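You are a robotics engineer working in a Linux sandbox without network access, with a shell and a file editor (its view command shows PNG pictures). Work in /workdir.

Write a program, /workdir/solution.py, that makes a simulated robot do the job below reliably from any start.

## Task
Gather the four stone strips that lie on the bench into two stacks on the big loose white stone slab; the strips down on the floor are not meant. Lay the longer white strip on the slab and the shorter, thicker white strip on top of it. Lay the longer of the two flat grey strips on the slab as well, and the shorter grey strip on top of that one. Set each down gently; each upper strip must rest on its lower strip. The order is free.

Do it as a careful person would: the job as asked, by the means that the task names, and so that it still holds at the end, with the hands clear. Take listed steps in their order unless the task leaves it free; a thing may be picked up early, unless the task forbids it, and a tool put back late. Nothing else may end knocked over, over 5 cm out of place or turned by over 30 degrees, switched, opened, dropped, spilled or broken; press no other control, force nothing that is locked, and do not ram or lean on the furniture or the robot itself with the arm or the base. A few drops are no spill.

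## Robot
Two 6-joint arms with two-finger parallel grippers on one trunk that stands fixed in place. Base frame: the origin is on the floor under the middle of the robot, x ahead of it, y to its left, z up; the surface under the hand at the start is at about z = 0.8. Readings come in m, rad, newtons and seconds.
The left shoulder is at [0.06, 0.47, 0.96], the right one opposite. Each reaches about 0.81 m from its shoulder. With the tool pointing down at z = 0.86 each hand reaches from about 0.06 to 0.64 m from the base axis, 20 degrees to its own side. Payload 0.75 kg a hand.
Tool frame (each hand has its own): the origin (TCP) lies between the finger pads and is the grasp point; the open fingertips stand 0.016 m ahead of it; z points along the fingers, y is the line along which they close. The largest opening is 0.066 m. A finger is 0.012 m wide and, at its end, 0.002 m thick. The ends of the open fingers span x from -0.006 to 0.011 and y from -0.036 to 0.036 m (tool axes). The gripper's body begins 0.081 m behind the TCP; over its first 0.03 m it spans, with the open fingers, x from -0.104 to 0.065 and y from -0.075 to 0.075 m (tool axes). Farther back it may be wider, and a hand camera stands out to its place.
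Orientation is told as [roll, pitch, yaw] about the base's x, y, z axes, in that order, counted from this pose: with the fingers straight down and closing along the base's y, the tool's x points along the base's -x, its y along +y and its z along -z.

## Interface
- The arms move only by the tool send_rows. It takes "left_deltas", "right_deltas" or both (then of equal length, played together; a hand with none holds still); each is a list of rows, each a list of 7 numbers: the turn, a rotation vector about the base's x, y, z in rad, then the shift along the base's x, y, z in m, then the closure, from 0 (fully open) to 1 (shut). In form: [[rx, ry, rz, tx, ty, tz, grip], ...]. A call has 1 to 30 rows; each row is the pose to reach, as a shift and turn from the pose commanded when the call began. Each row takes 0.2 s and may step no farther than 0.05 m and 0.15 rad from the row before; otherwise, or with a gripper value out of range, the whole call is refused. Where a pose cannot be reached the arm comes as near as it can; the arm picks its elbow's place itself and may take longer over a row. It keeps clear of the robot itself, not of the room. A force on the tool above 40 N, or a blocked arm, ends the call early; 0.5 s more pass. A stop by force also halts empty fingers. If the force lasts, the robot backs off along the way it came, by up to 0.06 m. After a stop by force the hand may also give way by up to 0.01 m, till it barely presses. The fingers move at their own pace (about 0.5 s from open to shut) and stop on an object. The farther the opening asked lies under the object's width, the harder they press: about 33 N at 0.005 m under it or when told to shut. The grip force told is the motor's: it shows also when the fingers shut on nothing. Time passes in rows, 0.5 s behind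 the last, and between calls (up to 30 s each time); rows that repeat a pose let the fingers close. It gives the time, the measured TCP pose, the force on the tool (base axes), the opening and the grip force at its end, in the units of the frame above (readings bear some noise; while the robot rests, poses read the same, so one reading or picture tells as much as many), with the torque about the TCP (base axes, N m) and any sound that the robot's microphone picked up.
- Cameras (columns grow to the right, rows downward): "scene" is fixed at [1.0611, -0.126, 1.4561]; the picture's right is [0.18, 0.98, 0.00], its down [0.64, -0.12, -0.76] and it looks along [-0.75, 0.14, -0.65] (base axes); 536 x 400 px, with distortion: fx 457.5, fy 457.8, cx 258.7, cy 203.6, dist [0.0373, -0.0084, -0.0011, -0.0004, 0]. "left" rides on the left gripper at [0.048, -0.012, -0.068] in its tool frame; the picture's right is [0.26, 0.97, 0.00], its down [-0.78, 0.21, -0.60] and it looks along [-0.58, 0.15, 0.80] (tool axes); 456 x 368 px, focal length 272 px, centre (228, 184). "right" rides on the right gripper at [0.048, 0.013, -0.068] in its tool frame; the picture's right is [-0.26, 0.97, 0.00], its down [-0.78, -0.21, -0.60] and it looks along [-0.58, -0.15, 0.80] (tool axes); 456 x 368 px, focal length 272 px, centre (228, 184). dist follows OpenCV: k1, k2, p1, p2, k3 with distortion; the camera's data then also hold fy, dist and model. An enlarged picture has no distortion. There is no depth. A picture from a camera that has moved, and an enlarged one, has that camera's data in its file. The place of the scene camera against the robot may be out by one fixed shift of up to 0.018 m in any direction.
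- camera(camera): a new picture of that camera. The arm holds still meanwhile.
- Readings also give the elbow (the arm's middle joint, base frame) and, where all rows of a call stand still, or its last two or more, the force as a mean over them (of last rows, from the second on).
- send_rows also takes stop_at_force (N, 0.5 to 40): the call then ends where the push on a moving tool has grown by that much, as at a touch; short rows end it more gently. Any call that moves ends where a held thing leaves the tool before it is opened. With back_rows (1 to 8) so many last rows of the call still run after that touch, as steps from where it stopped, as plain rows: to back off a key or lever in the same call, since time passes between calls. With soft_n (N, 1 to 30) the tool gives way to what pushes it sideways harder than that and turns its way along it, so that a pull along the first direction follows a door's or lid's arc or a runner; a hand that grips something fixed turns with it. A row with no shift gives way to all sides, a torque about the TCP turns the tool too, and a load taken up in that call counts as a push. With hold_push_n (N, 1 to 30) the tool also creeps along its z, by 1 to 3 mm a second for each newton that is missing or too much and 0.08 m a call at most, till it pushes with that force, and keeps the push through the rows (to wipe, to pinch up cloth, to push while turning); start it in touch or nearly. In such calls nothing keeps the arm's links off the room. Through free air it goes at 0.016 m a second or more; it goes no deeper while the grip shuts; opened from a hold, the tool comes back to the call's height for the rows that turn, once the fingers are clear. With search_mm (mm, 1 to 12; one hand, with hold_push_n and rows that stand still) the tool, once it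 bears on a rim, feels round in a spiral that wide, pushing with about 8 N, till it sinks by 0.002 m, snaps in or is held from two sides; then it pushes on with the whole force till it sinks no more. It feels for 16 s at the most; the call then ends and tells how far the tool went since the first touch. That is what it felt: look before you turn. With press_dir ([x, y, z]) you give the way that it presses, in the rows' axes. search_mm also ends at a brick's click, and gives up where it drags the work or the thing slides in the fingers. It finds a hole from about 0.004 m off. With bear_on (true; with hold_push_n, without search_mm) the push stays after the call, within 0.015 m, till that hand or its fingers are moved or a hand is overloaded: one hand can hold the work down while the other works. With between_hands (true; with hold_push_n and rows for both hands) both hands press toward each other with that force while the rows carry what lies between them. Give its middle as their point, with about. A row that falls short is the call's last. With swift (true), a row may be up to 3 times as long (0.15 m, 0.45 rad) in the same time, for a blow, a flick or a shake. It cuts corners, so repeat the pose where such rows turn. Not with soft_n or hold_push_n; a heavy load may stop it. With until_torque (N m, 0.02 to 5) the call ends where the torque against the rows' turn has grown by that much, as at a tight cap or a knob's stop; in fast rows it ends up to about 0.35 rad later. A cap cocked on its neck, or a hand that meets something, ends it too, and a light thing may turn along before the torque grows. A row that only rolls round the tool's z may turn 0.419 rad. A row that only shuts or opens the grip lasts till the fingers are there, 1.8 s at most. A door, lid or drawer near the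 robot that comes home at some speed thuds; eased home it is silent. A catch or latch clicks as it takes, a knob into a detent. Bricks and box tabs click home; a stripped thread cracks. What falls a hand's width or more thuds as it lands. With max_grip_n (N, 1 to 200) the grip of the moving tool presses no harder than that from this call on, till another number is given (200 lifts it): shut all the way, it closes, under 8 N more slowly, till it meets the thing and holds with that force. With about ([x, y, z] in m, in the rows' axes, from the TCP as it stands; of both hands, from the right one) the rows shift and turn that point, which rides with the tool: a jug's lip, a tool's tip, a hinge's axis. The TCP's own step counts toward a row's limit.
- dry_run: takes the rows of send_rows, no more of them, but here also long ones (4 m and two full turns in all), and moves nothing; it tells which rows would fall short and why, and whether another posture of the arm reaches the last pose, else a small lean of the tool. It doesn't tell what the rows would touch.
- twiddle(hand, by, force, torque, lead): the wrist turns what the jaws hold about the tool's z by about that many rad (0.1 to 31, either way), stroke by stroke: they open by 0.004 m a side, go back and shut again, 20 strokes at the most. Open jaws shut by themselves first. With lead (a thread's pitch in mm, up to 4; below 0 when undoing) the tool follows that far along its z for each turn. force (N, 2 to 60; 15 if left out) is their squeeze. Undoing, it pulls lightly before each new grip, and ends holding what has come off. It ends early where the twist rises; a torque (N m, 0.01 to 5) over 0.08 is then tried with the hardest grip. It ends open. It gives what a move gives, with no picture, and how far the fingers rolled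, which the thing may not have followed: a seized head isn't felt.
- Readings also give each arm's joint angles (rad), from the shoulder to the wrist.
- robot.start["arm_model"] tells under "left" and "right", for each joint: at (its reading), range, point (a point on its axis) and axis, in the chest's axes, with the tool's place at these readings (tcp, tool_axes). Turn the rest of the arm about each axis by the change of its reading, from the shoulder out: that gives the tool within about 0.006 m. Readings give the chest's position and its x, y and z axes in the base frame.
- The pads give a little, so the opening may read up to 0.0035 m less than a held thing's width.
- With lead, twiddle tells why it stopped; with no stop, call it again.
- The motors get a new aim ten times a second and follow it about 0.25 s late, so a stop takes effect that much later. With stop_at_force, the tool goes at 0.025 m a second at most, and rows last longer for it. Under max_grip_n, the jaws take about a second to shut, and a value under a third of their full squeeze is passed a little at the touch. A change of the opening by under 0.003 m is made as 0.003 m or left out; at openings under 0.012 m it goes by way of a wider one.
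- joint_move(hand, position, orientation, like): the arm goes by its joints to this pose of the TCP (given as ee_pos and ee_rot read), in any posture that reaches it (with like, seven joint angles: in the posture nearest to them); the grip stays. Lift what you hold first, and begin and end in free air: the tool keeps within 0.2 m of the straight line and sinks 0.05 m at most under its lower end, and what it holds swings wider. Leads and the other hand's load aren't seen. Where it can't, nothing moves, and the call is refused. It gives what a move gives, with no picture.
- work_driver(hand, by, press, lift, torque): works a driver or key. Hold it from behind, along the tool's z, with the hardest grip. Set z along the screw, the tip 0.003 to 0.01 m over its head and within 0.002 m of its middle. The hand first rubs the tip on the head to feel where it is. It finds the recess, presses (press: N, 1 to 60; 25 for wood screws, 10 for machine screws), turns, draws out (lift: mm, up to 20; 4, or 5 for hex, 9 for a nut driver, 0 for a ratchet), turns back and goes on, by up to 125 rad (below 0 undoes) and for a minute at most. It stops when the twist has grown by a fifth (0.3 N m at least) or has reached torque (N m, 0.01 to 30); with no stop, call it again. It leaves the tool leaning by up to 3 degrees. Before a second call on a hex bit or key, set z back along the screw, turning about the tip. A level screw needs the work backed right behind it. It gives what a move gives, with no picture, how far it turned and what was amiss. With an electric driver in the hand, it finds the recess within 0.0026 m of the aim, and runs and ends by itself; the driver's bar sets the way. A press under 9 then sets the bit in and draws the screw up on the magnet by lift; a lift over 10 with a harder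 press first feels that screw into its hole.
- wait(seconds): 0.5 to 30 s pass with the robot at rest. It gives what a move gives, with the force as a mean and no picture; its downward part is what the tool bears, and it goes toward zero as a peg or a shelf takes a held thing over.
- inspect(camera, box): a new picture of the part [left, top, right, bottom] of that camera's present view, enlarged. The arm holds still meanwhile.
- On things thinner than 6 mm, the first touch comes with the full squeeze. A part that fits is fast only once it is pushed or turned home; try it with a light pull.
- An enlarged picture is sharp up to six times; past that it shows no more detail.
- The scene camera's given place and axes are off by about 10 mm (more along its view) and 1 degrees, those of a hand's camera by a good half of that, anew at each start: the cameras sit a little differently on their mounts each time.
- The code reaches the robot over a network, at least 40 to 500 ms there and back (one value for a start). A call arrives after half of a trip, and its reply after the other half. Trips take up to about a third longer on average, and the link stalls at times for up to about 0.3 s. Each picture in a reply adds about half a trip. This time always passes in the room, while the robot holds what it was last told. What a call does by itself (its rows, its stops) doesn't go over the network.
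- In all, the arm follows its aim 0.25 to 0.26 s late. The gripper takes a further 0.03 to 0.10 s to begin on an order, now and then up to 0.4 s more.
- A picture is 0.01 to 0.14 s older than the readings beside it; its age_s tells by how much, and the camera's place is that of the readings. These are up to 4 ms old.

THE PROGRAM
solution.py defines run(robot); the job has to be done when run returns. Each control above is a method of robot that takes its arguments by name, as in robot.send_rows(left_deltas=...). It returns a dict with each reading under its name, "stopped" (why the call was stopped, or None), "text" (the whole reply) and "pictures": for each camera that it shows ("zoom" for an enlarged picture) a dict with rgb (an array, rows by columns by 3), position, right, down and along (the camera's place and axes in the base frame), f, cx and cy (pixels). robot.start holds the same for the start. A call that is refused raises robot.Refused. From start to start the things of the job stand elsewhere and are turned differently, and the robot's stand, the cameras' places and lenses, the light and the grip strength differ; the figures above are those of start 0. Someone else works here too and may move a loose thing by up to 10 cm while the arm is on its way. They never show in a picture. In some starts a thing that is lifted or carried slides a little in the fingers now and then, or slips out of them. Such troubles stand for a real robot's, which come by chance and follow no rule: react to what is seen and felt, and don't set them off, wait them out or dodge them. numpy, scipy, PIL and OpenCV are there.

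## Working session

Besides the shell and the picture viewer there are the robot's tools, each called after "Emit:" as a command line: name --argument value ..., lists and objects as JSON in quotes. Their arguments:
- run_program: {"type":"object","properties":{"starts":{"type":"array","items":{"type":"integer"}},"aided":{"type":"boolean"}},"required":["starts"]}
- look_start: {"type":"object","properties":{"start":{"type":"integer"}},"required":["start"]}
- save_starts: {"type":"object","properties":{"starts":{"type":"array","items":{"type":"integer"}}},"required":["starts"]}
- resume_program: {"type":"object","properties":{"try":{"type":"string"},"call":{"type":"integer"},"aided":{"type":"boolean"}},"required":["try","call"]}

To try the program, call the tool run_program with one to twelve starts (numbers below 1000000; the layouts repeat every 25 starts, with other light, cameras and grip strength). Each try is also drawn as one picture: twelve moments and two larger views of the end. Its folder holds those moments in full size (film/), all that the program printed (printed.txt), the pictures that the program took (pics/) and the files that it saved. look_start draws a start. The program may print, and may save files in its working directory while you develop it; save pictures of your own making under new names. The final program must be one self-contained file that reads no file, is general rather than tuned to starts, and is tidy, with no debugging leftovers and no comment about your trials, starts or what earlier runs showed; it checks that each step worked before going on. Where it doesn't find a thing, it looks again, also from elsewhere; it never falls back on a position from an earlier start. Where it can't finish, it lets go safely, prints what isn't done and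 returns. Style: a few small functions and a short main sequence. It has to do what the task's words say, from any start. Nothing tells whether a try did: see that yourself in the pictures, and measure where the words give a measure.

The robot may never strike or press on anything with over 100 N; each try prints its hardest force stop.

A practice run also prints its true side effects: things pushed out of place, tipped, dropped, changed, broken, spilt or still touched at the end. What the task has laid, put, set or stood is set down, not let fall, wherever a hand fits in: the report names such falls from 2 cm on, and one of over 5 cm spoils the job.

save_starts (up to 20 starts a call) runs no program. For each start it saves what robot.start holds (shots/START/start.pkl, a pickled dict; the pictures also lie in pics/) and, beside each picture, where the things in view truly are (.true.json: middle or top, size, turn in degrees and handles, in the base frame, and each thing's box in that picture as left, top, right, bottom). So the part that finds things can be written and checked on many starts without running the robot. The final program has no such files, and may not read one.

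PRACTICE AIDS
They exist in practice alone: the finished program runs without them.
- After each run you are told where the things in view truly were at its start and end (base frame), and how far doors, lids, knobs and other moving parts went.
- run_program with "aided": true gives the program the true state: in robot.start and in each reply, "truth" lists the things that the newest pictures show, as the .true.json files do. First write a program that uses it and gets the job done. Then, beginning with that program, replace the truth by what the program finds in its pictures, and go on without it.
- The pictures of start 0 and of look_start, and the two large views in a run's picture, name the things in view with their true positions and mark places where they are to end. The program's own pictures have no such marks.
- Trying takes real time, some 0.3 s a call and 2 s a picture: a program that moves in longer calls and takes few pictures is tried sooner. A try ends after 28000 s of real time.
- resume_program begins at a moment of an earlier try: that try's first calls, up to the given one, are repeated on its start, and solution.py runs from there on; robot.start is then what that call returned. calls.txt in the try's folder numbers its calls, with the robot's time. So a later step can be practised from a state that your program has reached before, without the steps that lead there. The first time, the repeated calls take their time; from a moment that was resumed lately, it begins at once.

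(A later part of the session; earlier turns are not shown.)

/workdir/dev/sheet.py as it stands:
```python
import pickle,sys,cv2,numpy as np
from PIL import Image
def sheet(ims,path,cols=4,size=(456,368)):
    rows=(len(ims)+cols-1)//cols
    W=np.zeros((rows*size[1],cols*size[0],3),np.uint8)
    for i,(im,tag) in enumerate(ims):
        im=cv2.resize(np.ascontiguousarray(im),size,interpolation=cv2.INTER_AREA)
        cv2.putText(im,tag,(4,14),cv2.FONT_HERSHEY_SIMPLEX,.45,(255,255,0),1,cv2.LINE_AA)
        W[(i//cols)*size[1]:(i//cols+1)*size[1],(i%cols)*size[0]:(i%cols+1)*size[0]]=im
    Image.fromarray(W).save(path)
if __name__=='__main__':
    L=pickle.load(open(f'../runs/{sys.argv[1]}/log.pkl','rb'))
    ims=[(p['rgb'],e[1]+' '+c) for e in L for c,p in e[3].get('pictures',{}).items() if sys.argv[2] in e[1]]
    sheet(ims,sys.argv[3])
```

Emit:
run_program --starts '[0,16,2,7]' --aided true

```text
start 0: the program ran to its end; ended at 388 s after 240 calls; force stops 0; side effects: none; picture: runs/006_start0/film.png
truly, at the start (base frame, m): stone strip middle [0.441, 0.219, 0.81], turned 6.0 degrees; white stone slab middle [0.444, -0.022, 0.807], turned 169.0 degrees; stone strip middle [0.522, 0.31, 0.815], turned 7.0 degrees; broken stone strip middle [0.466, -0.249, 0.806], turned 10.0 degrees; broken stone strip middle [0.394, -0.345, 0.806], turned -177.0 degrees; spanner middle [0.665, 0.15, 0.804], turned 94.0 degrees; rubber stamp middle [0.45, -0.49, 0.839], turned 90.0 degrees
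truly, at the end (base frame, m): stone strip middle [0.435, 0.038, 0.825], turned 6.0 degrees; white stone slab middle [0.444, -0.022, 0.807], turned 169.0 degrees; stone strip middle [0.433, 0.046, 0.85], turned 6.0 degrees; broken stone strip middle [0.413, -0.095, 0.821], turned 5.0 degrees; broken stone strip middle [0.414, -0.099, 0.833], turned -175.0 degrees; rubber stamp middle [0.45, -0.49, 0.839], turned 90.0 degrees
truly, parts that move: bench scale tare button slides from 0 (shut) to 2 (open) mm: -0 at the start, -0 to -0 on the way, -0 at the end
n.go                  tip [0.4359 0.0406 0.8472] yaw 5.5 err [ 8.  9. -1.] [-1.4 -0.9 -7.5] F [ -7.2   8.1 -12.2] w 0.0256 
      TRUTH short white [0.44, 0.041, 0.862] 6.0 tilt 1 [0.846, 0.878]
227 left set_down.go                  tip [0.4392 0.042  0.8471] yaw 5.7 err [3. 6. 2.] [ 1.9  0.5 -7.6] F [ 18.5 -24.1  -8.4] w 0.0256 
      TRUTH short white [0.438, 0.042, 0.866] 6.0 tilt 1 [0.85, 0.882]
228 left set_down.go                  tip [0.4375 0.0435 0.8513] yaw 5.7 err [8. 8. 3.] [ 0.2  2.  -3.4] F [ 17.9 -21.4  -9.2] w 0.0256 
      TRUTH short white [0.437, 0.043, 0.863] 6.0 tilt 0 [0.848, 0.879]
229 left set_down.feel_down           tip [0.4362 0.0437 0.8486] yaw 5.9 err [8. 9. 6.] [-1.1  2.2 36.9] F [ 8.1 -9.8 -0.8] w 0.0256 stopped in rowose now lies on the row's line
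      TRUTH short white [0.434, 0.046, 0.85] 6.0 tilt 1 [0.835, 0.866]
230 left set_down.feel_down.bears     tip [0.4327 0.0477 0.8356] yaw 5.6 err [12.  3. -3.] [-3.5  4.  -9. ] F [ 4.5 -4.6  1.2] w 0.0256 
231 left set_down.feel_down           tip [0.4322 0.0485 0.8354] yaw 5.5 err [19. 14.  1.] [-5.1  7.  23.7] F [-16.8  20.7  -4.9] w 0.0256 stopped in rowose now lies on the row's line
232 left set_down.feel_down.bears     tip [0.4327 0.0483 0.8349] yaw 5.5 err [-2. -4. -0.] [ 0.5 -0.2  3.5] F [ 4.5 -6.1 16. ] w 0.0256 
GAP short white -0.0015 0.0017
235 left withdraw.rise                tip [0.4237 0.0446 0.8879] yaw 5.5 err [7. 6. 1.] [ 1.3 -1.9 -6.6] F [-0.9  1.7 -9.6] w 0.0456 
237 left withdraw.park.go             tip [0.2344 0.2963 1.0506] yaw 0.6 err [-28. -21.  10.] [ 4.4 -3.7 20.6] F [  8.1 -10.1   5.3] w 0.0656 
   fit#87 survey.find_stack.locate ['long white', 'short white'] [0.4236 0.0246 0.815 ] yaw 5.4 score 0.25/1.00 tilt [0.5 0.3] 0.3s
   fit#91 survey.find_stack.locate ['long grey', 'short grey'] [ 0.4071 -0.1229  0.815 ] yaw 5.7 score 0.30/1.00 tilt [ 0.6 -0.2] 0.3s
240 SURVEY {'slab': [0.4], 'long white+short white': [0.25], 'short white?': [0.17, 0.18, 0.11], 'long grey+short grey': [0.3], 'short grey?': [0.16, 0.13, 0.07]}
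      slab         [ 0.4425 -0.0464  0.8   ] 169.7 truth [0.444, -0.022, 0.807] 169.0 tilt 0
      long white   [0.4236 0.0246 0.815 ] 5.4 truth [0.435, 0.038, 0.825] 6.0 tilt 0
      short white  [0.4236 0.0246 0.835 ] 5.4 truth [0.433, 0.046, 0.85] 6.0 tilt 0
      long grey    [ 0.4071 -0.1229  0.815 ] 5.7 truth [0.413, -0.095, 0.821] 5.0 tilt 0
      short grey   [ 0.4071 -0.1229  0.827 ] 5.7 truth [0.414, -0.099, 0.833] -175.0 tilt 0

start 16: the program ran to its end; ended at 318 s after 199 calls; force stops 0; side effects: none; picture: runs/006_start16/film.png
truly, at the start (base frame, m): stone strip middle [0.52, 0.292, 0.81], turned -4.0 degrees; white stone slab middle [0.496, 0.08, 0.807], turned -14.0 degrees; stone strip middle [0.408, 0.442, 0.815], turned -43.0 degrees; broken stone strip middle [0.58, -0.161, 0.806], turned 2.0 degrees; broken stone strip middle [0.428, -0.309, 0.806], turned -80.0 degrees; rubber stamp middle [0.5, -0.44, 0.839], turned 90.0 degrees; spanner middle [0.715, 0.2, 0.804], turned 94.0 degrees
truly, at the end (base frame, m): stone strip middle [0.52, 0.292, 0.81], turned -4.0 degrees; white stone slab middle [0.496, 0.08, 0.807], turned -14.0 degrees; stone strip middle [0.408, 0.442, 0.815], turned -43.0 degrees; broken stone strip middle [0.436, 0.021, 0.821], turned 10.0 degrees; broken stone strip middle [0.448, 0.018, 0.833], turned -170.0 degrees; rubber stamp middle [0.5, -0.44, 0.839], turned 90.0 degrees
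truly, parts that move: bench scale tare button slides from 0 (shut) to 2 (open) mm: -0 at the start, -0 to -0 on the way, -0 at the end; spray bottle trigger turns from 0 (shut) to 20 (open) degrees: -0 at the start, -0 to -0 on the way, -0 at the end
 [0.51, 0.08, 0.52], 'short white': [0.17, 0.08, 0.48], 'long grey+short grey': [0.25], 'short grey?': [0.11, 0.1, 0.15]}
      slab         [0.4841 0.0869 0.8   ] -13.3 truth [0.496, 0.08, 0.807] -14.0 tilt 0
      long white   [0.5064 0.2991 0.8   ] -3.7 truth [0.52, 0.292, 0.81] -4.0 tilt 0
      short white  [0.3912 0.4508 0.8   ] -43.0 truth [0.408, 0.442, 0.815] -43.0 tilt 0
      long grey    [0.4247 0.0237 0.815 ] 8.9 truth [0.436, 0.021, 0.821] 10.0 tilt 0
      short grey   [0.4247 0.0237 0.827 ] 8.9 truth [0.448, 0.018, 0.833] -170.0 tilt 0
=== PICK long white
185 left pick.overview.go             tip [0.3704 0.3005 0.9867] yaw -3.4 err [ 4. 16.  6.] [-2.7 -0.9 -3.3] F [-11.    5.9  -3. ] w 0.0659 
   fit#115 pick.locate ['long white'] [0.5212 0.2915 0.8   ] yaw -5.0 score 0.53/1.00 tilt [0.2 1.3] 0.2s
189 left pick.go                      tip [0.5163 0.2907 0.839 ] yaw -5.0 err [ 5. 19. -0.] [-5.8 -0.7 -6. ] F [-15.2   4.8   1.6] w 0.058 
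190 left pick.go                      tip [0.5234 0.2913 0.8427] yaw -5.0 err [0. 0. 0.] [ 1.3 -0.1 -2.3] F [-1.6 -0.2 -8.6] w 0.058 
   fit#116 pick.locate ['long white'] [0.5312 0.2935 0.8   ] yaw -4.5 score 0.33/0.65 tilt [0.2 1.7] 0.2s
   fit#117 pick.unmoved.locate ['long white'] [0.5612 0.2948 0.8   ] yaw -2.8 score 0.21/0.57 tilt [ 0.3 -0.1] 0.1s
194 left withdraw.rise                tip [0.5205 0.2909 0.9028] yaw -5.2 err [ 0.  2. -4.] [ 1.9 -1.1 -0.4] F [-0.5  0.5 -8.7] w 0.058 
196 left withdraw.park.go             tip [0.2331 0.2993 1.043 ] yaw 0.1 err [ -9. -26.   2.] [ 3.1 -0.7 13. ] F [ 8.9 -7.1  3.6] w 0.0659 
Setback: the long white strip has been moved.
   fit#125 survey.find_stack.locate ['long grey', 'short grey'] [0.4247 0.0238 0.815 ] yaw 8.9 score 0.25/1.00 tilt [0.1 0.6] 0.3s
199 SURVEY {'slab': [0.49], 'long white': [0.51, 0.06, 0.52], 'short white': [0.17, 0.08, 0.48], 'long grey+short grey': [0.25], 'short grey?': [0.1, 0.1, 0.14]}
      slab         [0.4841 0.0869 0.8   ] -13.3 truth [0.496, 0.08, 0.807] -14.0 tilt 0
      long white   [0.5063 0.2991 0.8   ] -3.7 truth [0.52, 0.292, 0.81] -4.0 tilt 0
      short white  [0.3913 0.4509 0.8   ] -42.9 truth [0.408, 0.442, 0.815] -43.0 tilt 0
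      long grey    [0.4247 0.0238 0.815 ] 8.9 truth [0.436, 0.021, 0.821] 10.0 tilt 0
      short grey   [0.4247 0.0238 0.827 ] 8.9 truth [0.448, 0.018, 0.833] -170.0 tilt 0
Not done: the long white strip doesn't rest on the slab.
Not done: the short white strip doesn't rest on the long white strip.

start 2: the program ran to its end; ended at 220 s after 139 calls; force stops 0; side effects: none; picture: runs/006_start2/film.png
truly, at the start (base frame, m): stone strip middle [0.477, 0.264, 0.81], turned 177.0 degrees; white stone slab middle [0.401, 0.015, 0.807], turned 177.0 degrees; stone strip middle [0.322, 0.449, 0.815], turned -81.0 degrees; broken stone strip middle [0.452, -0.193, 0.806], turned 5.0 degrees; broken stone strip middle [0.537, -0.294, 0.806], turned 160.0 degrees; grease-spotted tile middle [0.37, 0.75, 0.805], turned 90.0 degrees; scored tile middle [0.59, 0.72, 0.805], turned 87.0 degrees; slurry-stained tile middle [0.59, 0.88, 0.805], turned 92.0 degrees; rubber stamp middle [0.45, -0.44, 0.839], turned 90.0 degrees; batch card middle [0.72, -0.1, 0.801], turned 90.0 degrees; finished tile middle [0.59, 0.56, 0.805], turned 91.0 degrees
truly, at the end (base frame, m): stone strip middle [0.391, 0.064, 0.825], turned -167.0 degrees; white stone slab middle [0.401, 0.015, 0.807], turned 177.0 degrees; stone strip middle [0.322, 0.449, 0.815], turned -81.0 degrees; broken stone strip middle [0.375, -0.044, 0.821], turned 21.0 degrees; broken stone strip middle [0.375, -0.047, 0.833], turned -159.0 degrees; rubber stamp middle [0.45, -0.44, 0.839], turned 90.0 degrees
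truly, parts that move: bench scale tare button slides from 0 (shut) to 2 (open) mm: -0 at the start, -0 to -0 on the way, -0 at the end; spray bottle trigger turns from 0 (shut) to 20 (open) degrees: -0 at the start, -0 to -0 on the way, -0 at the end
n.go                  tip [0.3844 0.07   0.8275] yaw 15.0 err [ 9. 12.  5.] [-2.5  2.9 -6.4] F [ -5.1   6.7 -12.5] w 0.0336 
      TRUTH long white [0.395, 0.059, 0.847] -166.0 tilt 1 [0.836, 0.858]
126 left set_down.go                  tip [0.3878 0.0652 0.8366] yaw 14.7 err [1. 4. 0.] [ 0.9 -2.   2.7] F [-3.3  4.7 -9.6] w 0.0336 
      TRUTH long white [0.395, 0.058, 0.843] -166.0 tilt 1 [0.833, 0.853]
127 left set_down.feel_down           tip [0.3886 0.0644 0.8328] yaw 14.4 err [-8. -4. -6.] [ 1.7 -2.7  3.9] F [ 12.6 -16.5  -5.1] w 0.0336 
      TRUTH long white [0.395, 0.059, 0.84] -166.0 tilt 1 [0.829, 0.851]
128 left set_down.feel_down           tip [0.3884 0.0657 0.8297] yaw 14.4 err [-7. -7. -6.] [ 1.5 -1.4 38.8] F [ 5.2 -7.6 -0.3] w 0.0336 stopped in rowose now lies on the row's line
      TRUTH long white [0.393, 0.062, 0.829] -166.0 tilt 0 [0.818, 0.84]
129 left set_down.feel_down.bears     tip [0.3863 0.0685 0.8188] yaw 14.4 err [17. 14.  0.] [-2.1  2.8 -6.9] F [ 2.6 -4.3  1.1] w 0.0336 
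      TRUTH long white [0.392, 0.063, 0.825] -167.0 tilt 0 [0.815, 0.835]
130 left set_down.feel_down           tip [0.3855 0.0696 0.8149] yaw 14.3 err [14. 11. -7.] [-1.4  2.5 24. ] F [-7.9  9.5 -3.8] w 0.0336 stopped in rowose now lies on the row's line
131 left set_down.feel_down.bears     tip [0.3853 0.0701 0.8149] yaw 14.4 err [3. 1. 1.] [-0.2  0.5  4. ] F [ 7.2 -8.3 15.8] w 0.0336 
GAP long white -0.0009 0.0009
134 left withdraw.rise                tip [0.3856 0.0681 0.8695] yaw 14.5 err [ 2.  4. -0.] [ 0.7 -1.6 -6.7] F [-2.2  2.5 -9.3] w 0.0536 
136 left withdraw.park.go             tip [0.2341 0.2983 1.0431] yaw -0.1 err [-30.  -9.  -2.] [ 4.1 -1.7 13.1] F [ 8.4 -9.2  5.6] w 0.0658 
   fit#60 survey.find_stack.locate ['long grey', 'short grey'] [ 0.3651 -0.0385  0.815 ] yaw 21.0 score 0.16/1.00 tilt [0.1 0.5] 0.3s
139 SURVEY {'slab': [0.39], 'long white': [0.13, 0.14, 0.16], 'short white': [0.23, 0.23, 0.3], 'long grey+short grey': [0.16], 'short grey?': [0.09, 0.08, 0.1]}
      slab         [0.3947 0.0156 0.8   ] 176.8 truth [0.401, 0.015, 0.807] 177.0 tilt 0
      short white  [0.3144 0.4578 0.8   ] -80.4 truth [0.322, 0.449, 0.815] -81.0 tilt 0
      long grey    [ 0.3651 -0.0385  0.815 ] 21.0 truth [0.375, -0.044, 0.821] 21.0 tilt 0
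      short grey   [ 0.3651 -0.0385  0.827 ] 21.0 truth [0.375, -0.047, 0.833] -159.0 tilt 0
Not done: the long white strip doesn't rest on the slab.
Not done: the short white strip doesn't rest on the long white strip.

start 7: the program ran to its end; ended at 868 s after 499 calls; force stops 0; side effects: none; picture: runs/006_start7/film.png
truly, at the start (base frame, m): stone strip middle [0.382, 0.296, 0.81], turned -174.0 degrees; white stone slab middle [0.356, 0.064, 0.807], turned 81.0 degrees; stone strip middle [0.343, 0.475, 0.815], turned -148.0 degrees; broken stone strip middle [0.499, -0.172, 0.806], turned -10.0 degrees; broken stone strip middle [0.361, -0.363, 0.806], turned -60.0 degrees; rubber stamp middle [0.45, -0.44, 0.839], turned 90.0 degrees; spanner middle [0.665, 0.2, 0.804], turned 94.0 degrees; batch card middle [0.72, -0.1, 0.801], turned 90.0 degrees
truly, at the end (base frame, m): stone strip middle [0.347, 0.125, 0.825], turned 127.0 degrees; white stone slab middle [0.356, 0.064, 0.807], turned 81.0 degrees; stone strip middle [0.355, 0.446, 0.815], turned -147.0 degrees; broken stone strip middle [0.347, -0.009, 0.821], turned -53.0 degrees; broken stone strip middle [0.354, -0.019, 0.833], turned 130.0 degrees; rubber stamp middle [0.45, -0.44, 0.839], turned 90.0 degrees
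truly, parts that move: bench scale tare button slides from 0 (shut) to 2 (open) mm: -0 at the start, -0 to -0 on the way, -0 at the end; spray bottle trigger turns from 0 (shut) to 20 (open) degrees: -0 at the start, -0 to -0 on the way, -0 at the end
0158  0.815 ] yaw -55.3 score 0.20/1.00 tilt [-0.3  1. ] 0.3s
488 SURVEY {'slab': [0.42], 'long white': [0.39, 0.08, 0.34], 'long grey+short grey': [0.2], 'short grey?': [0.14, 0.1, 0.14]}
      slab         [0.374  0.0537 0.8   ] 80.0 truth [0.356, 0.064, 0.807] 81.0 tilt 0
      long white   [0.365  0.1135 0.815 ] -55.6 truth [0.347, 0.125, 0.825] 127.0 tilt 0
      long grey    [ 0.3632 -0.0158  0.815 ] -55.3 truth [0.347, -0.009, 0.821] -53.0 tilt 0
      short grey   [ 0.3632 -0.0158  0.827 ] -55.3 truth [0.354, -0.019, 0.833] 130.0 tilt 0
      TRUTH short white [0.357, 0.446, 0.819] -147.0 tilt 1 [0.803, 0.835]
489 left withdraw.feel_down           tip [0.3526 0.4429 0.813 ] yaw 35.1 err [ 1. -2.  5.] [-1.3  1.1 -0. ] F [3.7 0.3 3.1] w 0.0258 
      TRUTH short white [0.355, 0.445, 0.815] -147.0 tilt 1 [0.8, 0.83]
490 left withdraw.feel_down           tip [0.3508 0.4427 0.8087] yaw 35.1 err [3. 6. 6.] [-3.1  0.8 33.7] F [-3.2  0.9 -2.5] w 0.0258 stopped in rowose now lies on the row's line
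491 left withdraw.feel_down.bears     tip [0.3511 0.443  0.8075] yaw 35.2 err [-1. -2.  1.] [0.3 0.4 2.8] F [-1.9  1.9 25.9] w 0.026 
494 left withdraw.rise                tip [0.3516 0.4424 0.8683] yaw 35.2 err [2. 1. 2.] [0.7 0.4 0.8] F [ -2.2   0.7 -10.4] w 0.0457 
496 left withdraw.park.go             tip [0.2331 0.3022 1.0318] yaw 0.9 err [ 2. -5. 16.] [3.1 2.2 1.8] F [  0.2   0.5 -10.7] w 0.0658 
Setback: no place was found for the short white strip.
   fit#241 survey.find_stack.locate ['long white', 'short white'] [0.392  0.1361 0.815 ] yaw -54.4 score 0.21/1.00 tilt [-0.2  0.8] 0.3s
   fit#251 survey.find_stack.locate ['long grey', 'short grey'] [ 0.3677 -0.0041  0.815 ] yaw -54.1 score 0.17/1.00 tilt [-0.9 -0.1] 0.3s
499 SURVEY {'slab': [0.42], 'long white+short white': [0.21], 'short white?': [0.22, 0.1, 0.48], 'long white': [0.39, 0.08, 0.34], 'short white': [0.23, 0.1, 0.48], 'long grey+short grey': [0.17], 'short grey?': [0.15, 0.1, 0.18]}
      slab         [0.3736 0.0536 0.8   ] 80.4 truth [0.356, 0.064, 0.807] 81.0 tilt 0
      long white   [0.3656 0.1132 0.815 ] -55.8 truth [0.347, 0.125, 0.825] 127.0 tilt 0
      short white  [0.3802 0.4294 0.8   ] 32.2 truth [0.355, 0.446, 0.815] -147.0 tilt 0
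      long grey    [ 0.3677 -0.0041  0.815 ] -54.1 truth [0.347, -0.009, 0.821] -53.0 tilt 0
      short grey   [ 0.3677 -0.0041  0.827 ] -54.1 truth [0.354, -0.019, 0.833] 130.0 tilt 0
Not done: the short white strip doesn't rest on the long white strip.
```

```bash
cd /workdir && for s in 0 16 2 7; do echo "##### $s"; grep -E "fit#|SURVEY|PICK|Setback|GAP|grip Grip|Trace|Error" runs/006_start$s/printed.txt | cut -c1-210 | head -70; done; cd dev; python show.py 006_start16,006_start7 unmoved
```

```text
##### 0
9 SURVEY {'slab': [0.49], 'long white': [0.48, 0.11, 0.48], 'short white': [0.46, 0.12, 0.46], 'long grey': [0.48, 0.48, 0.09], 'short grey': [0.12, 0.44, 0.08]}
=== PICK long grey
   fit#13 pick.locate ['long grey'] [ 0.469  -0.2512  0.8   ] yaw 12.5 score 0.45/1.00 tilt [-0.1 -1.6] 0.2s
   fit#14 pick.locate ['long grey'] [ 0.465  -0.2474  0.8   ] yaw 13.0 score 0.12/0.62 tilt [ 0.4 -3. ] 0.2s
   fit#15 pick.unmoved.locate ['long grey'] [ 0.5557 -0.2455  0.8   ] yaw 14.0 score 0.09/0.70 tilt [ 0.4 -0.1] 0.1s
Setback: the long grey strip has been moved.
24 SURVEY {'slab': [0.49], 'long white': [0.48, 0.1, 0.48], 'short white': [0.46, 0.13, 0.46], 'long grey': [0.49, 0.49, 0.08], 'short grey': [0.1, 0.44, 0.08]}
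=== PICK long grey
   fit#29 pick.locate ['long grey'] [ 0.3903 -0.2619  0.8   ] yaw 12.3 score 0.45/1.00 tilt [ 0.5 -1.9] 0.2s
   fit#30 pick.locate ['long grey'] [ 0.3933 -0.2601  0.8   ] yaw 13.1 score 0.26/0.63 tilt [-0.1 -1.1] 0.2s
   fit#31 pick.unmoved.locate ['long grey'] [ 0.3854 -0.2807  0.8   ] yaw 10.6 score 0.24/0.50 tilt [-0.1 -0.1] 0.1s
    grip Grip(name='long grey', lean=np.float64(0.0), hang=np.float64(0.00029410400379137336)) offset [0.0046 0.0189 0.    ] mount [-0.0052  0.0004 -0.0037]
   fit#32 bring.unmoved.locate ['slab'] [ 0.4409 -0.0472  0.8   ] yaw 170.1 score 0.26/0.56 tilt [-0.  -0.1] 0.1s
GAP long grey -0.0015 0.0003
GAP long grey 0.0025 0.0003
GAP long grey 0.0024 0.0003
71 SURVEY {'slab': [0.46], 'long white': [0.48, 0.11, 0.48], 'short white': [0.46, 0.12, 0.46], 'long grey': [0.35, 0.37, 0.08], 'short grey': [0.14, 0.44, 0.08]}
=== PICK short grey
   fit#46 pick.locate ['short grey'] [ 0.3993 -0.3515  0.8   ] yaw 5.2 score 0.48/1.00 tilt [ 0.3 -1.1] 0.2s
   fit#47 pick.locate ['short grey'] [ 0.3993 -0.347   0.8   ] yaw 5.9 score 0.31/0.69 tilt [ 0.1 -1.3] 0.1s
   fit#48 pick.unmoved.locate ['short grey'] [ 0.3988 -0.3653  0.8   ] yaw 3.5 score 0.22/0.50 tilt [ 0.  -0.5] 0.1s
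   fit#49 pick.locate ['short grey'] [ 0.4022 -0.347   0.8   ] yaw 5.7 score 0.31/0.69 tilt [-0.3 -0.5] 0.1s
   fit#50 pick.unmoved.locate ['short grey'] [ 0.3987 -0.3654  0.8   ] yaw 3.9 score 0.22/0.50 tilt [ 0.1 -0.5] 0.1s
    grip Grip(name='short grey', lean=np.float64(0.0), hang=np.float64(0.0005245437402354725)) offset [0.0004 0.0139 0.    ] mount [-0.0052  0.0004 -0.0037]
   fit#51 bring.unmoved.locate ['long grey'] [ 0.4083 -0.1148  0.815 ] yaw 3.8 score 0.15/0.41 tilt [0.  0.2] 0.1s
GAP short grey -0.002 0.0005
GAP short grey -0.0012 0.0005
GAP short grey -0.0013 0.0005
   fit#59 survey.find_stack.locate ['long grey', 'short grey'] [ 0.4085 -0.1222  0.815 ] yaw 5.8 score 0.32/1.00 tilt [0.2 0.2] 0.3s
127 SURVEY {'slab': [0.47], 'long white': [0.48, 0.11, 0.48], 'short white': [0.46, 0.13, 0.46], 'long grey+short grey': [0.32], 'short grey?': [0.11, 0.15, 0.08]}
=== PICK long white
   fit#63 pick.locate ['long white'] [0.4414 0.2148 0.8   ] yaw 6.2 score 0.52/1.00 tilt [0.6 0.8] 0.2s
   fit#64 pick.locate ['long white'] [0.4439 0.2199 0.8   ] yaw 6.6 score 0.31/0.62 tilt [-0.1  1.3] 0.1s
   fit#65 pick.unmoved.locate ['long white'] [0.4363 0.1904 0.8   ] yaw 7.3 score 0.26/0.58 tilt [ 0.2 -0.4] 0.1s
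   fit#66 pick.locate ['long white'] [0.4424 0.22   0.8   ] yaw 6.2 score 0.31/0.62 tilt [0.6 0.7] 0.2s
   fit#67 pick.unmoved.locate ['long white'] [0.4333 0.19   0.8   ] yaw 7.2 score 0.26/0.58 tilt [ 0.2 -0. ] 0.1s
    grip Grip(name='long white', lean=np.float64(0.17453292519943295), hang=np.float64(0.0011214436781001869)) offset [0.0064 0.0246 0.    ] mount [-0.0029  0.0028 -0.    ]
   fit#68 bring.unmoved.locate ['slab'] [ 0.4426 -0.0467  0.8   ] yaw 170.4 score 0.30/0.69 tilt [-0.1 -0.8] 0.2s
GAP long white -0.0005 0.0011
GAP long white -0.0013 0.0011
GAP long white -0.0007 0.0011
   fit#76 survey.find_stack.locate ['long grey', 'short grey'] [ 0.4088 -0.1221  0.815 ] yaw 6.0 score 0.32/1.00 tilt [0.6 0.8] 0.3s
179 SURVEY {'slab': [0.43], 'long white': [0.44, 0.12, 0.31], 'short white': [0.46, 0.16, 0.46], 'long grey+short grey': [0.32], 'short grey?': [0.15, 0.15, 0.09]}
=== PICK short white
   fit#80 pick.locate ['short white'] [0.5219 0.305  0.8   ] yaw 6.8 score 0.52/1.00 tilt [0.4 0.3] 0.2s
   fit#81 pick.locate ['short white'] [0.5237 0.3095 0.8   ] yaw 7.0 score 0.32/0.63 tilt [0.7 0.5] 0.2s
   fit#82 pick.unmoved.locate ['short white'] [0.5124 0.2811 0.8   ] yaw 9.9 score 0.30/0.70 tilt [0.3 0.1] 0.1s
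   fit#83 pick.locate ['short white'] [0.5279 0.3113 0.8   ] yaw 7.0 score 0.33/0.66 tilt [0.  0.9] 0.2s
   fit#84 pick.unmoved.locate ['short white'] [0.5131 0.2799 0.8   ] yaw 10.5 score 0.31/0.73 tilt [ 0.2 -0.5] 0.1s
    grip Grip(name='short white', lean=np.float64(0.17453292519943295), hang=np.float64(0.0017216333469722844)) offset [0.011  0.0235 0.    ] mount [-0.0029  0.0028 -0.    ]
   fit#85 bring.unmoved.locate ['long white'] [0.4323 0.0129 0.815 ] yaw 6.8 score 0.34/0.82 tilt [-0.1 -0.3] 0.1s
GAP short white -0.0012 0.0017
GAP short white -0.001 0.0017
GAP short white -0.0015 0.0017
   fit#87 survey.find_stack.locate ['long white', 'short white'] [0.4236 0.0246 0.815 ] yaw 5.4 score 0.25/1.00 tilt [0.5 0.3] 0.3s
   fit#91 survey.find_stack.locate ['long grey', 'short grey'] [ 0.4071 -0.1229  0.815 ] yaw 5.7 score 0.30/1.00 tilt [ 0.6 -0.2] 0.3s
240 SURVEY {'slab': [0.4], 'long white+short white': [0.25], 'short white?': [0.17, 0.18, 0.11], 'long grey+short grey': [0.3], 'short grey?': [0.16, 0.13, 0.07]}
##### 16
9 SURVEY {'slab': [0.5], 'long white': [0.51, 0.08, 0.52], 'short white': [0.1, 0.08, 0.48], 'long grey': [0.44, 0.39, 0.13], 'short grey': [0.33, 0.35, 0.15]}
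=== PICK long grey
   fit#13 pick.locate ['long grey'] [ 0.5942 -0.1661  0.8   ] yaw 5.6 score 0.42/1.00 tilt [-0.3  3.1] 0.2s
   fit#14 pick.locate ['long grey'] [ 0.5981 -0.1633  0.8   ] yaw 4.6 score 0.21/0.61 tilt [-1.5  3.3] 0.2s
   fit#15 pick.unmoved.locate ['long grey'] [ 0.5729 -0.1529  0.8   ] yaw 3.1 score 0.24/0.50 tilt [-0.1  0.1] 0.1s
    grip Grip(name='long grey', lean=np.float64(0.4363323129985824), hang=np.float64(0.004229993987022618)) offset [ 0.0232 -0.0133  0.    ] mount [0.     0.0029 0.0011]
   fit#16 bring.unmoved.locate ['slab'] [0.4844 0.0873 0.8   ] yaw -13.5 score 0.38/0.76 tilt [ 0.2 -0.2] 0.2s
GAP long grey 0.0018 0.0042
44 SURVEY {'slab': [0.49], 'long white': [0.51, 0.08, 0.52], 'short white': [0.09, 0.08, 0.48], 'long grey': [0.36, 0.15, 0.13], 'short grey': [0.33, 0.35, 0.15]}
=== PICK short grey
   fit#30 pick.locate ['short grey'] [ 0.4138 -0.3142  0.8   ] yaw 104.2 score 0.42/1.00 tilt [-0.6 -0.6] 0.1s
   fit#31 pick.locate ['short grey'] [ 0.3801 -0.3248  0.8   ] yaw 102.3 score 0.01/0.19 tilt [-1.2 -1.2] 0.1s
Setback: the short grey strip has been moved.
58 SURVEY {'slab': [0.49], 'long white': [0.51, 0.08, 0.52], 'short white': [0.09, 0.07, 0.48], 'long grey': [0.36, 0.11, 0.13], 'short grey': [0.42, 0.43, 0.15]}
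=== PICK short grey
   fit#45 pick.locate ['short grey'] [ 0.48   -0.2586  0.8   ] yaw 103.5 score 0.47/1.00 tilt [-0.9 -0.6] 0.1s
   fit#46 pick.locate ['short grey'] [ 0.4889 -0.2509  0.8   ] yaw 104.3 score 0.24/0.66 tilt [-0.1 -0.4] 0.1s
   fit#47 pick.unmoved.locate ['short grey'] [ 0.4855 -0.2447  0.8   ] yaw -78.0 score 0.21/0.52 tilt [0.2 0.3] 0.1s
   fit#48 pick.locate ['short grey'] [ 0.4886 -0.2512  0.8   ] yaw 104.9 score 0.25/0.64 tilt [-1.1 -0.3] 0.1s
   fit#49 pick.unmoved.locate ['short grey'] [ 0.4835 -0.2467  0.8   ] yaw -79.9 score 0.20/0.47 tilt [-0.2  0.3] 0.1s
    grip Grip(name='short grey', lean=np.float64(0.4363323129985824), hang=np.float64(0.001429993987022704)) offset [-0.0036 -0.0123  0.    ] mount [0.     0.0029 0.0011]
   fit#50 bring.unmoved.locate ['long grey'] [0.525  0.0458 0.815 ] yaw 9.8 score 0.14/0.76 tilt [ 0.2 -0.3] 0.1s
99 SURVEY {'slab': [0.49], 'long white': [0.51, 0.08, 0.52], 'short white': [0.08, 0.08, 0.48], 'long grey': [0.36, 0.09, 0.13]}
   fit#61 bring.unmoved.locate ['long grey'] [0.4255 0.0277 0.815 ] yaw 10.0 score 0.16/0.48 tilt [-0.   0.1] 0.1s
GAP short grey 0.0025 0.0014
GAP short grey 0.0019 0.0014
GAP short grey 0.002 0.0014
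   fit#69 survey.find_stack.locate ['long grey', 'short grey'] [0.4248 0.0238 0.815 ] yaw 8.9 score 0.25/1.00 tilt [0.2 0.3] 0.3s
139 SURVEY {'slab': [0.49], 'long white': [0.51, 0.08, 0.52], 'short white': [0.17, 0.07, 0.48], 'long grey+short grey': [0.25], 'short grey?': [0.1, 0.1, 0.15]}
=== PICK long white
   fit#73 pick.locate ['long white'] [0.5222 0.2916 0.8   ] yaw -4.9 score 0.52/1.00 tilt [0.3 1.3] 0.2s
   fit#74 pick.locate ['long white'] [0.5324 0.2935 0.8   ] yaw -4.6 score 0.33/0.65 tilt [0.2 1.7] 0.2s
   fit#75 pick.unmoved.locate ['long white'] [0.5627 0.2945 0.8   ] yaw -2.8 score 0.21/0.57 tilt [ 0.2 -0.7] 0.1s
Setback: the long white strip has been moved.
   fit#83 survey.find_stack.locate ['long grey', 'short grey'] [0.4247 0.0237 0.815 ] yaw 8.9 score 0.25/1.00 tilt [-0.4  0.8] 0.3s
154 SURVEY {'slab': [0.49], 'long white': [0.51, 0.08, 0.52], 'short white': [0.17, 0.07, 0.48], 'long grey+short grey': [0.25], 'short grey?': [0.13, 0.1, 0.15]}
=== PICK long white
   fit#87 pick.locate ['long white'] [0.5212 0.2914 0.8   ] yaw -5.0 score 0.53/1.00 tilt [0.3 1.1] 0.2s
   fit#88 pick.locate ['long white'] [0.5277 0.2938 0.8   ] yaw -4.7 score 0.34/0.65 tilt [-0.3  1.1] 0.2s
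   fit#89 pick.unmoved.locate ['long white'] [0.5621 0.2945 0.8   ] yaw -2.8 score 0.19/0.52 tilt [-0.1 -0.4] 0.1s
Setback: the long white strip has been moved.
   fit#97 survey.find_stack.locate ['long grey', 'short grey'] [0.4248 0.0237 0.815 ] yaw 8.9 score 0.25/1.00 tilt [-0.2  0.5] 0.3s
169 SURVEY {'slab': [0.49], 'long white': [0.51, 0.08, 0.52], 'short white': [0.17, 0.08, 0.48], 'long grey+short grey': [0.25], 'short grey?': [0.11, 0.1, 0.15]}
=== PICK long white
   fit#101 pick.locate ['long white'] [0.521  0.2917 0.8   ] yaw -5.0 score 0.53/1.00 tilt [0.3 1.2] 0.2s
   fit#102 pick.locate ['long white'] [0.5315 0.2936 0.8   ] yaw -4.5 score 0.33/0.65 tilt [-0.4  1.8] 0.2s
   fit#103 pick.unmoved.locate ['long white'] [0.5683 0.2951 0.8   ] yaw -4.1 score 0.21/0.59 tilt [ 0.1 -0.6] 0.1s
Setback: the long white strip has been moved.
   fit#111 survey.find_stack.locate ['long grey', 'short grey'] [0.4247 0.0237 0.815 ] yaw 8.9 score 0.25/1.00 tilt [-0.1  0.4] 0.3s
184 SURVEY {'slab': [0.49], 'long white': [0.51, 0.08, 0.52], 'short white': [0.17, 0.08, 0.48], 'long grey+short grey': [0.25], 'short grey?': [0.11, 0.1, 0.15]}
=== PICK long white
   fit#115 pick.locate ['long white'] [0.5212 0.2915 0.8   ] yaw -5.0 score 0.53/1.00 tilt [0.2 1.3] 0.2s
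   fit#116 pick.locate ['long white'] [0.5312 0.2935 0.8   ] yaw -4.5 score 0.33/0.65 tilt [0.2 1.7] 0.2s
   fit#117 pick.unmoved.locate ['long white'] [0.5612 0.2948 0.8   ] yaw -2.8 score 0.21/0.57 tilt [ 0.3 -0.1] 0.1s
Setback: the long white strip has been moved.
   fit#125 survey.find_stack.locate ['long grey', 'short grey'] [0.4247 0.0238 0.815 ] yaw 8.9 score 0.25/1.00 tilt [0.1 0.6] 0.3s
199 SURVEY {'slab': [0.49], 'long white': [0.51, 0.06, 0.52], 'short white': [0.17, 0.08, 0.48], 'long grey+short grey': [0.25], 'short grey?': [0.1, 0.1, 0.14]}
##### 2
9 SURVEY {'slab': [0.49], 'long white': [0.5, 0.13, 0.5], 'short white': [0.14, 0.18, 0.47], 'long grey': [0.37, 0.37, 0.11], 'short grey': [0.39, 0.39, 0.1]}
=== PICK long grey
   fit#13 pick.locate ['long grey'] [ 0.456  -0.2066  0.8   ] yaw 4.9 score 0.48/1.00 tilt [-0.   2.4] 0.2s
   fit#14 pick.locate ['long grey'] [ 0.4628 -0.2008  0.8   ] yaw 4.8 score 0.29/0.63 tilt [-0.4  3.4] 0.2s
   fit#15 pick.unmoved.locate ['long grey'] [ 0.4455 -0.1948  0.8   ] yaw 5.2 score 0.34/0.91 tilt [-0.9 -0.1] 0.1s
   fit#16 pick.locate ['long grey'] [ 0.4603 -0.2007  0.8   ] yaw 4.6 score 0.30/0.63 tilt [-0.7  3. ] 0.2s
   fit#17 pick.unmoved.locate ['long grey'] [ 0.4453 -0.1947  0.8   ] yaw 5.2 score 0.33/0.90 tilt [-0.6 -0.1] 0.1s
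    grip Grip(name='long grey', lean=np.float64(0.0), hang=np.float64(0.0001217838156951645)) offset [ 0.0101 -0.0116  0.    ] mount [-0.0003  0.0075 -0.0001]
   fit#18 bring.unmoved.locate ['slab'] [0.3946 0.0159 0.8   ] yaw 176.6 score 0.36/0.73 tilt [-0.4  0.2] 0.2s
GAP long grey -0.0005 0.0001
46 SURVEY {'slab': [0.45], 'long white': [0.5, 0.14, 0.49], 'short white': [0.14, 0.2, 0.47], 'long grey': [0.42, 0.41, 0.11], 'short grey': [0.38, 0.4, 0.12]}
=== PICK short grey
   fit#32 pick.locate ['short grey'] [ 0.5359 -0.303   0.8   ] yaw -19.4 score 0.51/1.00 tilt [0.3 2. ] 0.1s
   fit#33 pick.locate ['short grey'] [ 0.5437 -0.3023  0.8   ] yaw -19.6 score 0.33/0.68 tilt [1.2 2.8] 0.1s
   fit#34 pick.unmoved.locate ['short grey'] [ 0.5327 -0.3008  0.8   ] yaw -19.2 score 0.33/0.90 tilt [-0.5 -0.2] 0.1s
    grip Grip(name='short grey', lean=np.float64(0.0), hang=np.float64(0.0005030079994993164)) offset [ 0.0034 -0.004   0.    ] mount [-0.0003  0.0075 -0.0001]
   fit#35 bring.unmoved.locate ['long grey'] [ 0.3664 -0.0443  0.815 ] yaw 20.6 score 0.44/1.00 tilt [-0.4  0.7] 0.1s
GAP short grey -0.0011 0.0005
   fit#43 survey.find_stack.locate ['long grey', 'short grey'] [ 0.3672 -0.0496  0.815 ] yaw 22.7 score 0.27/1.00 tilt [-1.1  0.2] 0.3s
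84 SURVEY {'slab': [0.43], 'long white': [0.5, 0.14, 0.5], 'short white': [0.16, 0.2, 0.47], 'long grey+short grey': [0.27], 'short grey?': [0.11, 0.09, 0.11]}
=== PICK long white
   fit#47 pick.locate ['long white'] [0.4712 0.2643 0.8   ] yaw -3.2 score 0.55/1.00 tilt [0.4 2.6] 0.2s
   fit#48 pick.locate ['long white'] [0.4822 0.2681 0.8   ] yaw -2.7 score 0.34/0.65 tilt [0.3 1.4] 0.1s
   fit#49 pick.unmoved.locate ['long white'] [0.4724 0.2711 0.8   ] yaw -3.7 score 0.32/0.67 tilt [-0.1  0.4] 0.1s
   fit#50 pick.locate ['long white'] [0.4783 0.2681 0.8   ] yaw -3.0 score 0.33/0.63 tilt [0.4 1.2] 0.2s
   fit#51 pick.unmoved.locate ['long white'] [0.4734 0.2709 0.8   ] yaw -3.9 score 0.32/0.66 tilt [-0.2  0.8] 0.1s
    grip Grip(name='long white', lean=np.float64(0.0), hang=np.float64(0.0009000319999892259)) offset [-0.0019 -0.0061  0.    ] mount [0.0022 0.0002 0.0022]
   fit#52 bring.unmoved.locate ['slab'] [0.3952 0.0165 0.8   ] yaw 176.6 score 0.25/0.54 tilt [-0.3  0.2] 0.2s
GAP long white -0.0006 0.0009
GAP long white -0.0007 0.0009
GAP long white -0.0009 0.0009
   fit#60 survey.find_stack.locate ['long grey', 'short grey'] [ 0.3651 -0.0385  0.815 ] yaw 21.0 score 0.16/1.00 tilt [0.1 0.5] 0.3s
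139 SURVEY {'slab': [0.39], 'long white': [0.13, 0.14, 0.16], 'short white': [0.23, 0.23, 0.3], 'long grey+short grey': [0.16], 'short grey?': [0.09, 0.08, 0.1]}
##### 7
9 SURVEY {'slab': [0.5], 'long white': [0.53, 0.07, 0.53], 'short white': [0.16, 0.08, 0.48], 'long grey': [0.35, 0.37, 0.1], 'short grey': [0.12, 0.39, 0.12]}
=== PICK long grey
   fit#13 pick.locate ['long grey'] [ 0.5027 -0.1783  0.8   ] yaw -7.9 score 0.47/1.00 tilt [-0.3 -1.7] 0.2s
   fit#14 pick.locate ['long grey'] [ 0.5021 -0.1761  0.8   ] yaw -7.3 score 0.27/0.62 tilt [-0.8 -1.4] 0.2s
   fit#15 pick.unmoved.locate ['long grey'] [ 0.5103 -0.1806  0.8   ] yaw -12.1 score 0.26/0.72 tilt [-0.3 -0.9] 0.2s
    grip Grip(name='long grey', lean=np.float64(0.0), hang=np.float64(0.0014091999856993276)) offset [-0.0075  0.0038  0.    ] mount [-0.0005  0.0066  0.0051]
   fit#16 bring.unmoved.locate ['slab'] [0.3735 0.0525 0.8   ] yaw 80.6 score 0.27/0.59 tilt [-0.5 -0.4] 0.2s
GAP long grey -0.001 0.0014
GAP long grey -0.0019 0.0014
GAP long grey 0.0005 0.0014
60 SURVEY {'slab': [0.45], 'long white': [0.53, 0.07, 0.53], 'short white': [0.15, 0.08, 0.48], 'long grey': [0.41, 0.09, 0.1], 'short grey': [0.13, 0.39, 0.1]}
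=== PICK short grey
   fit#30 pick.locate ['short grey'] [ 0.3681 -0.3701  0.8   ] yaw -57.1 score 0.39/1.00 tilt [-1.6 -0.8] 0.1s
   fit#31 pick.locate ['short grey'] [ 0.3821 -0.3982  0.8   ] yaw -55.4 score 0.26/0.79 tilt [-3.8 -0.8] 0.1s
   fit#32 pick.unmoved.locate ['short grey'] [ 0.3742 -0.3758  0.8   ] yaw -61.2 score 0.37/0.91 tilt [-0.5  0.1] 0.1s
    grip Grip(name='short grey', lean=np.float64(0.0), hang=np.float64(-0.00026946457271193047)) offset [-0.0059  0.0056  0.    ] mount [-0.0005  0.0066  0.0051]
   fit#33 bring.unmoved.locate ['long grey'] [ 0.3723 -0.0125  0.815 ] yaw -54.1 score 0.12/0.33 tilt [-0.2  0.3] 0.1s
GAP short grey 0.0037 -0.0003
GAP short grey 0.0032 -0.0003
GAP short grey 0.0025 -0.0003
   fit#41 survey.find_stack.locate ['long grey', 'short grey'] [ 0.3707 -0.0316  0.815 ] yaw -51.9 score 0.22/1.00 tilt [-0.7  0.4] 0.3s
126 SURVEY {'slab': [0.45], 'long white': [0.53, 0.08, 0.53], 'short white': [0.15, 0.08, 0.48], 'long grey+short grey': [0.22], 'short grey?': [0.16, 0.1, 0.12]}
=== PICK long white
   fit#45 pick.locate ['long white'] [0.3773 0.2969 0.8   ] yaw 7.3 score 0.53/1.00 tilt [0.2 1.2] 0.2s
   fit#46 pick.locate ['long white'] [0.4105 0.318  0.8   ] yaw 7.4 score 0.34/0.72 tilt [ 0.5 -0.6] 0.1s
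   fit#47 pick.unmoved.locate ['long white'] [0.4674 0.3064 0.8   ] yaw 5.3 score 0.32/0.73 tilt [ 0.5 -0.8] 0.1s
Setback: the long white strip has been moved.
   fit#55 survey.find_stack.locate ['long grey', 'short grey'] [0.3376 0.0153 0.815 ] yaw -55.7 score 0.22/1.00 tilt [-1.1  0. ] 0.3s
140 SURVEY {'slab': [0.45], 'long white': [0.5, 0.07, 0.51], 'short white': [0.15, 0.08, 0.48], 'long grey+short grey': [0.22], 'short grey?': [0.16, 0.1, 0.1]}
=== PICK long white
   fit#59 pick.locate ['long white'] [0.4294 0.3208 0.8   ] yaw 7.2 score 0.53/1.00 tilt [-0.1  1.2] 0.2s
   fit#60 pick.locate ['long white'] [0.4327 0.321  0.8   ] yaw 7.7 score 0.33/0.63 tilt [0.2 1.1] 0.2s
   fit#61 pick.unmoved.locate ['long white'] [0.451  0.3041 0.8   ] yaw 5.8 score 0.26/0.51 tilt [ 0.5 -0.5] 0.1s
    grip Grip(name='long white', lean=np.float64(0.0), hang=np.float64(0.0005852320616724915)) offset [-0.0236  0.0156  0.    ] mount [0.0009 0.0002 0.0065]
Setback: the long white strip slipped out of the fingers.
   fit#69 survey.find_stack.locate ['long grey', 'short grey'] [ 0.3708 -0.0319  0.815 ] yaw -51.8 score 0.21/1.00 tilt [-0.7  0.3] 0.3s
160 SURVEY {'slab': [0.45], 'long white': [0.5, 0.07, 0.51], 'short white': [0.15, 0.08, 0.48], 'long grey+short grey': [0.21], 'short grey?': [0.16, 0.1, 0.13]}
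=== PICK long white
   fit#73 pick.locate ['long white'] [0.4277 0.3203 0.8   ] yaw 7.3 score 0.53/1.00 tilt [0.  1.1] 0.2s
   fit#74 pick.locate ['long white'] [0.4366 0.3217 0.8   ] yaw 7.9 score 0.32/0.63 tilt [0.3 2. ] 0.2s
   fit#75 pick.unmoved.locate ['long white'] [0.4531 0.3047 0.8   ] yaw 5.6 score 0.25/0.51 tilt [ 0.3 -1.1] 0.1s
    grip Grip(name='long white', lean=np.float64(0.0), hang=np.float64(0.0007000319999892479)) offset [-0.0239  0.0152  0.    ] mount [0.0009 0.0002 0.0065]
Setback: the long white strip slipped out of the fingers.
   fit#83 survey.find_stack.locate ['long grey', 'short grey'] [ 0.3708 -0.0319  0.815 ] yaw -52.2 score 0.22/1.00 tilt [-0.5  0.5] 0.3s
182 SURVEY {'slab': [0.45], 'long white': [0.51, 0.07, 0.52], 'short white': [0.16, 0.08, 0.48], 'long grey+short grey': [0.22], 'short grey?': [0.16, 0.1, 0.12]}
=== PICK long white
   fit#87 pick.locate ['long white'] [0.42   0.2971 0.8   ] yaw 8.9 score 0.53/1.00 tilt [-0.4  1.6] 0.2s
   fit#88 pick.locate ['long white'] [0.4215 0.2955 0.8   ] yaw 9.3 score 0.32/0.62 tilt [-0.3  1.2] 0.2s
   fit#89 pick.unmoved.locate ['long white'] [0.4398 0.2794 0.8   ] yaw 7.1 score 0.25/0.51 tilt [ 0.3 -0.4] 0.1s
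    grip Grip(name='long white', lean=np.float64(0.0), hang=np.float64(0.0004970800004092668)) offset [-0.0219  0.017   0.    ] mount [0.0009 0.0002 0.0065]
   fit#90 bring.unmoved.locate ['slab'] [0.3736 0.0535 0.8   ] yaw 80.3 score 0.29/0.68 tilt [-0.1 -0.4] 0.2s
GAP long white -0.0002 0.0005
   fit#98 survey.find_stack.locate ['long grey', 'short grey'] [ 0.3784 -0.0284  0.815 ] yaw -48.1 score 0.16/1.00 tilt [0.3 0.3] 0.3s
216 SURVEY {'slab': [0.42], 'long white': [0.39, 0.09, 0.34], 'short white': [0.23, 0.1, 0.48], 'long grey+short grey': [0.16], 'short grey?': [0.16, 0.1, 0.12]}
=== PICK short white
   fit#102 pick.locate ['short white'] [0.3416 0.4745 0.8   ] yaw 33.5 score 0.52/1.00 tilt [-1.3  1. ] 0.1s
   fit#103 pick.locate ['short white'] [0.3474 0.4767 0.8   ] yaw 34.2 score 0.34/0.66 tilt [-1.2  1.6] 0.2s
   fit#104 pick.unmoved.locate ['short white'] [0.37   0.4586 0.8   ] yaw 32.4 score 0.36/0.81 tilt [ 0.1 -0.1] 0.1s
    grip Grip(name='short white', lean=np.float64(0.0), hang=np.float64(0.00029406400391462917)) offset [-0.0283  0.0154  0.    ] mount [0.0009 0.0002 0.0065]
   fit#105 bring.unmoved.locate ['long white'] [0.4075 0.0172 0.815 ] yaw -54.8 score 0.12/0.50 tilt [0.4 0.6] 0.1s
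   fit#110 survey.find_stack.locate ['long grey', 'short grey'] [ 0.3629 -0.0153  0.815 ] yaw -54.9 score 0.21/1.00 tilt [-0.4  0.6] 0.3s
251 SURVEY {'slab': [0.42], 'long white': [0.39, 0.08, 0.34], 'long grey+short grey': [0.21], 'short grey?': [0.14, 0.1, 0.15]}
   fit#114 bring.unmoved.locate ['long white'] [0.4091 0.0151 0.815 ] yaw -55.5 score 0.12/0.51 tilt [0.4 0.6] 0.1s
   fit#119 survey.find_stack.locate ['long grey', 'short grey'] [ 0.378  -0.0297  0.815 ] yaw -48.4 score 0.18/1.00 tilt [-0.1  0.6] 0.3s
272 SURVEY {'slab': [0.42], 'long white': [0.39, 0.08, 0.34], 'long grey+short grey': [0.18], 'short grey?': [0.16, 0.1, 0.15]}
   fit#123 bring.unmoved.locate ['long white'] [0.409  0.0143 0.815 ] yaw -54.9 score 0.12/0.51 tilt [0.5 0.2] 0.1s
   fit#128 survey.find_stack.locate ['long grey', 'short grey'] [ 0.3632 -0.0149  0.815 ] yaw -54.5 score 0.20/1.00 tilt [-0.4  0.2] 0.3s
293 SURVEY {'slab': [0.42], 'long white': [0.39, 0.08, 0.34], 'long grey+short grey': [0.2], 'short grey?': [0.14, 0.1, 0.14]}
Setback: no place was found for the short white strip.
   fit#133 survey.find_stack.locate ['long white', 'short white'] [0.3972 0.1311 0.815 ] yaw -56.2 score 0.21/1.00 tilt [-0.1  1.8] 0.3s
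32
```

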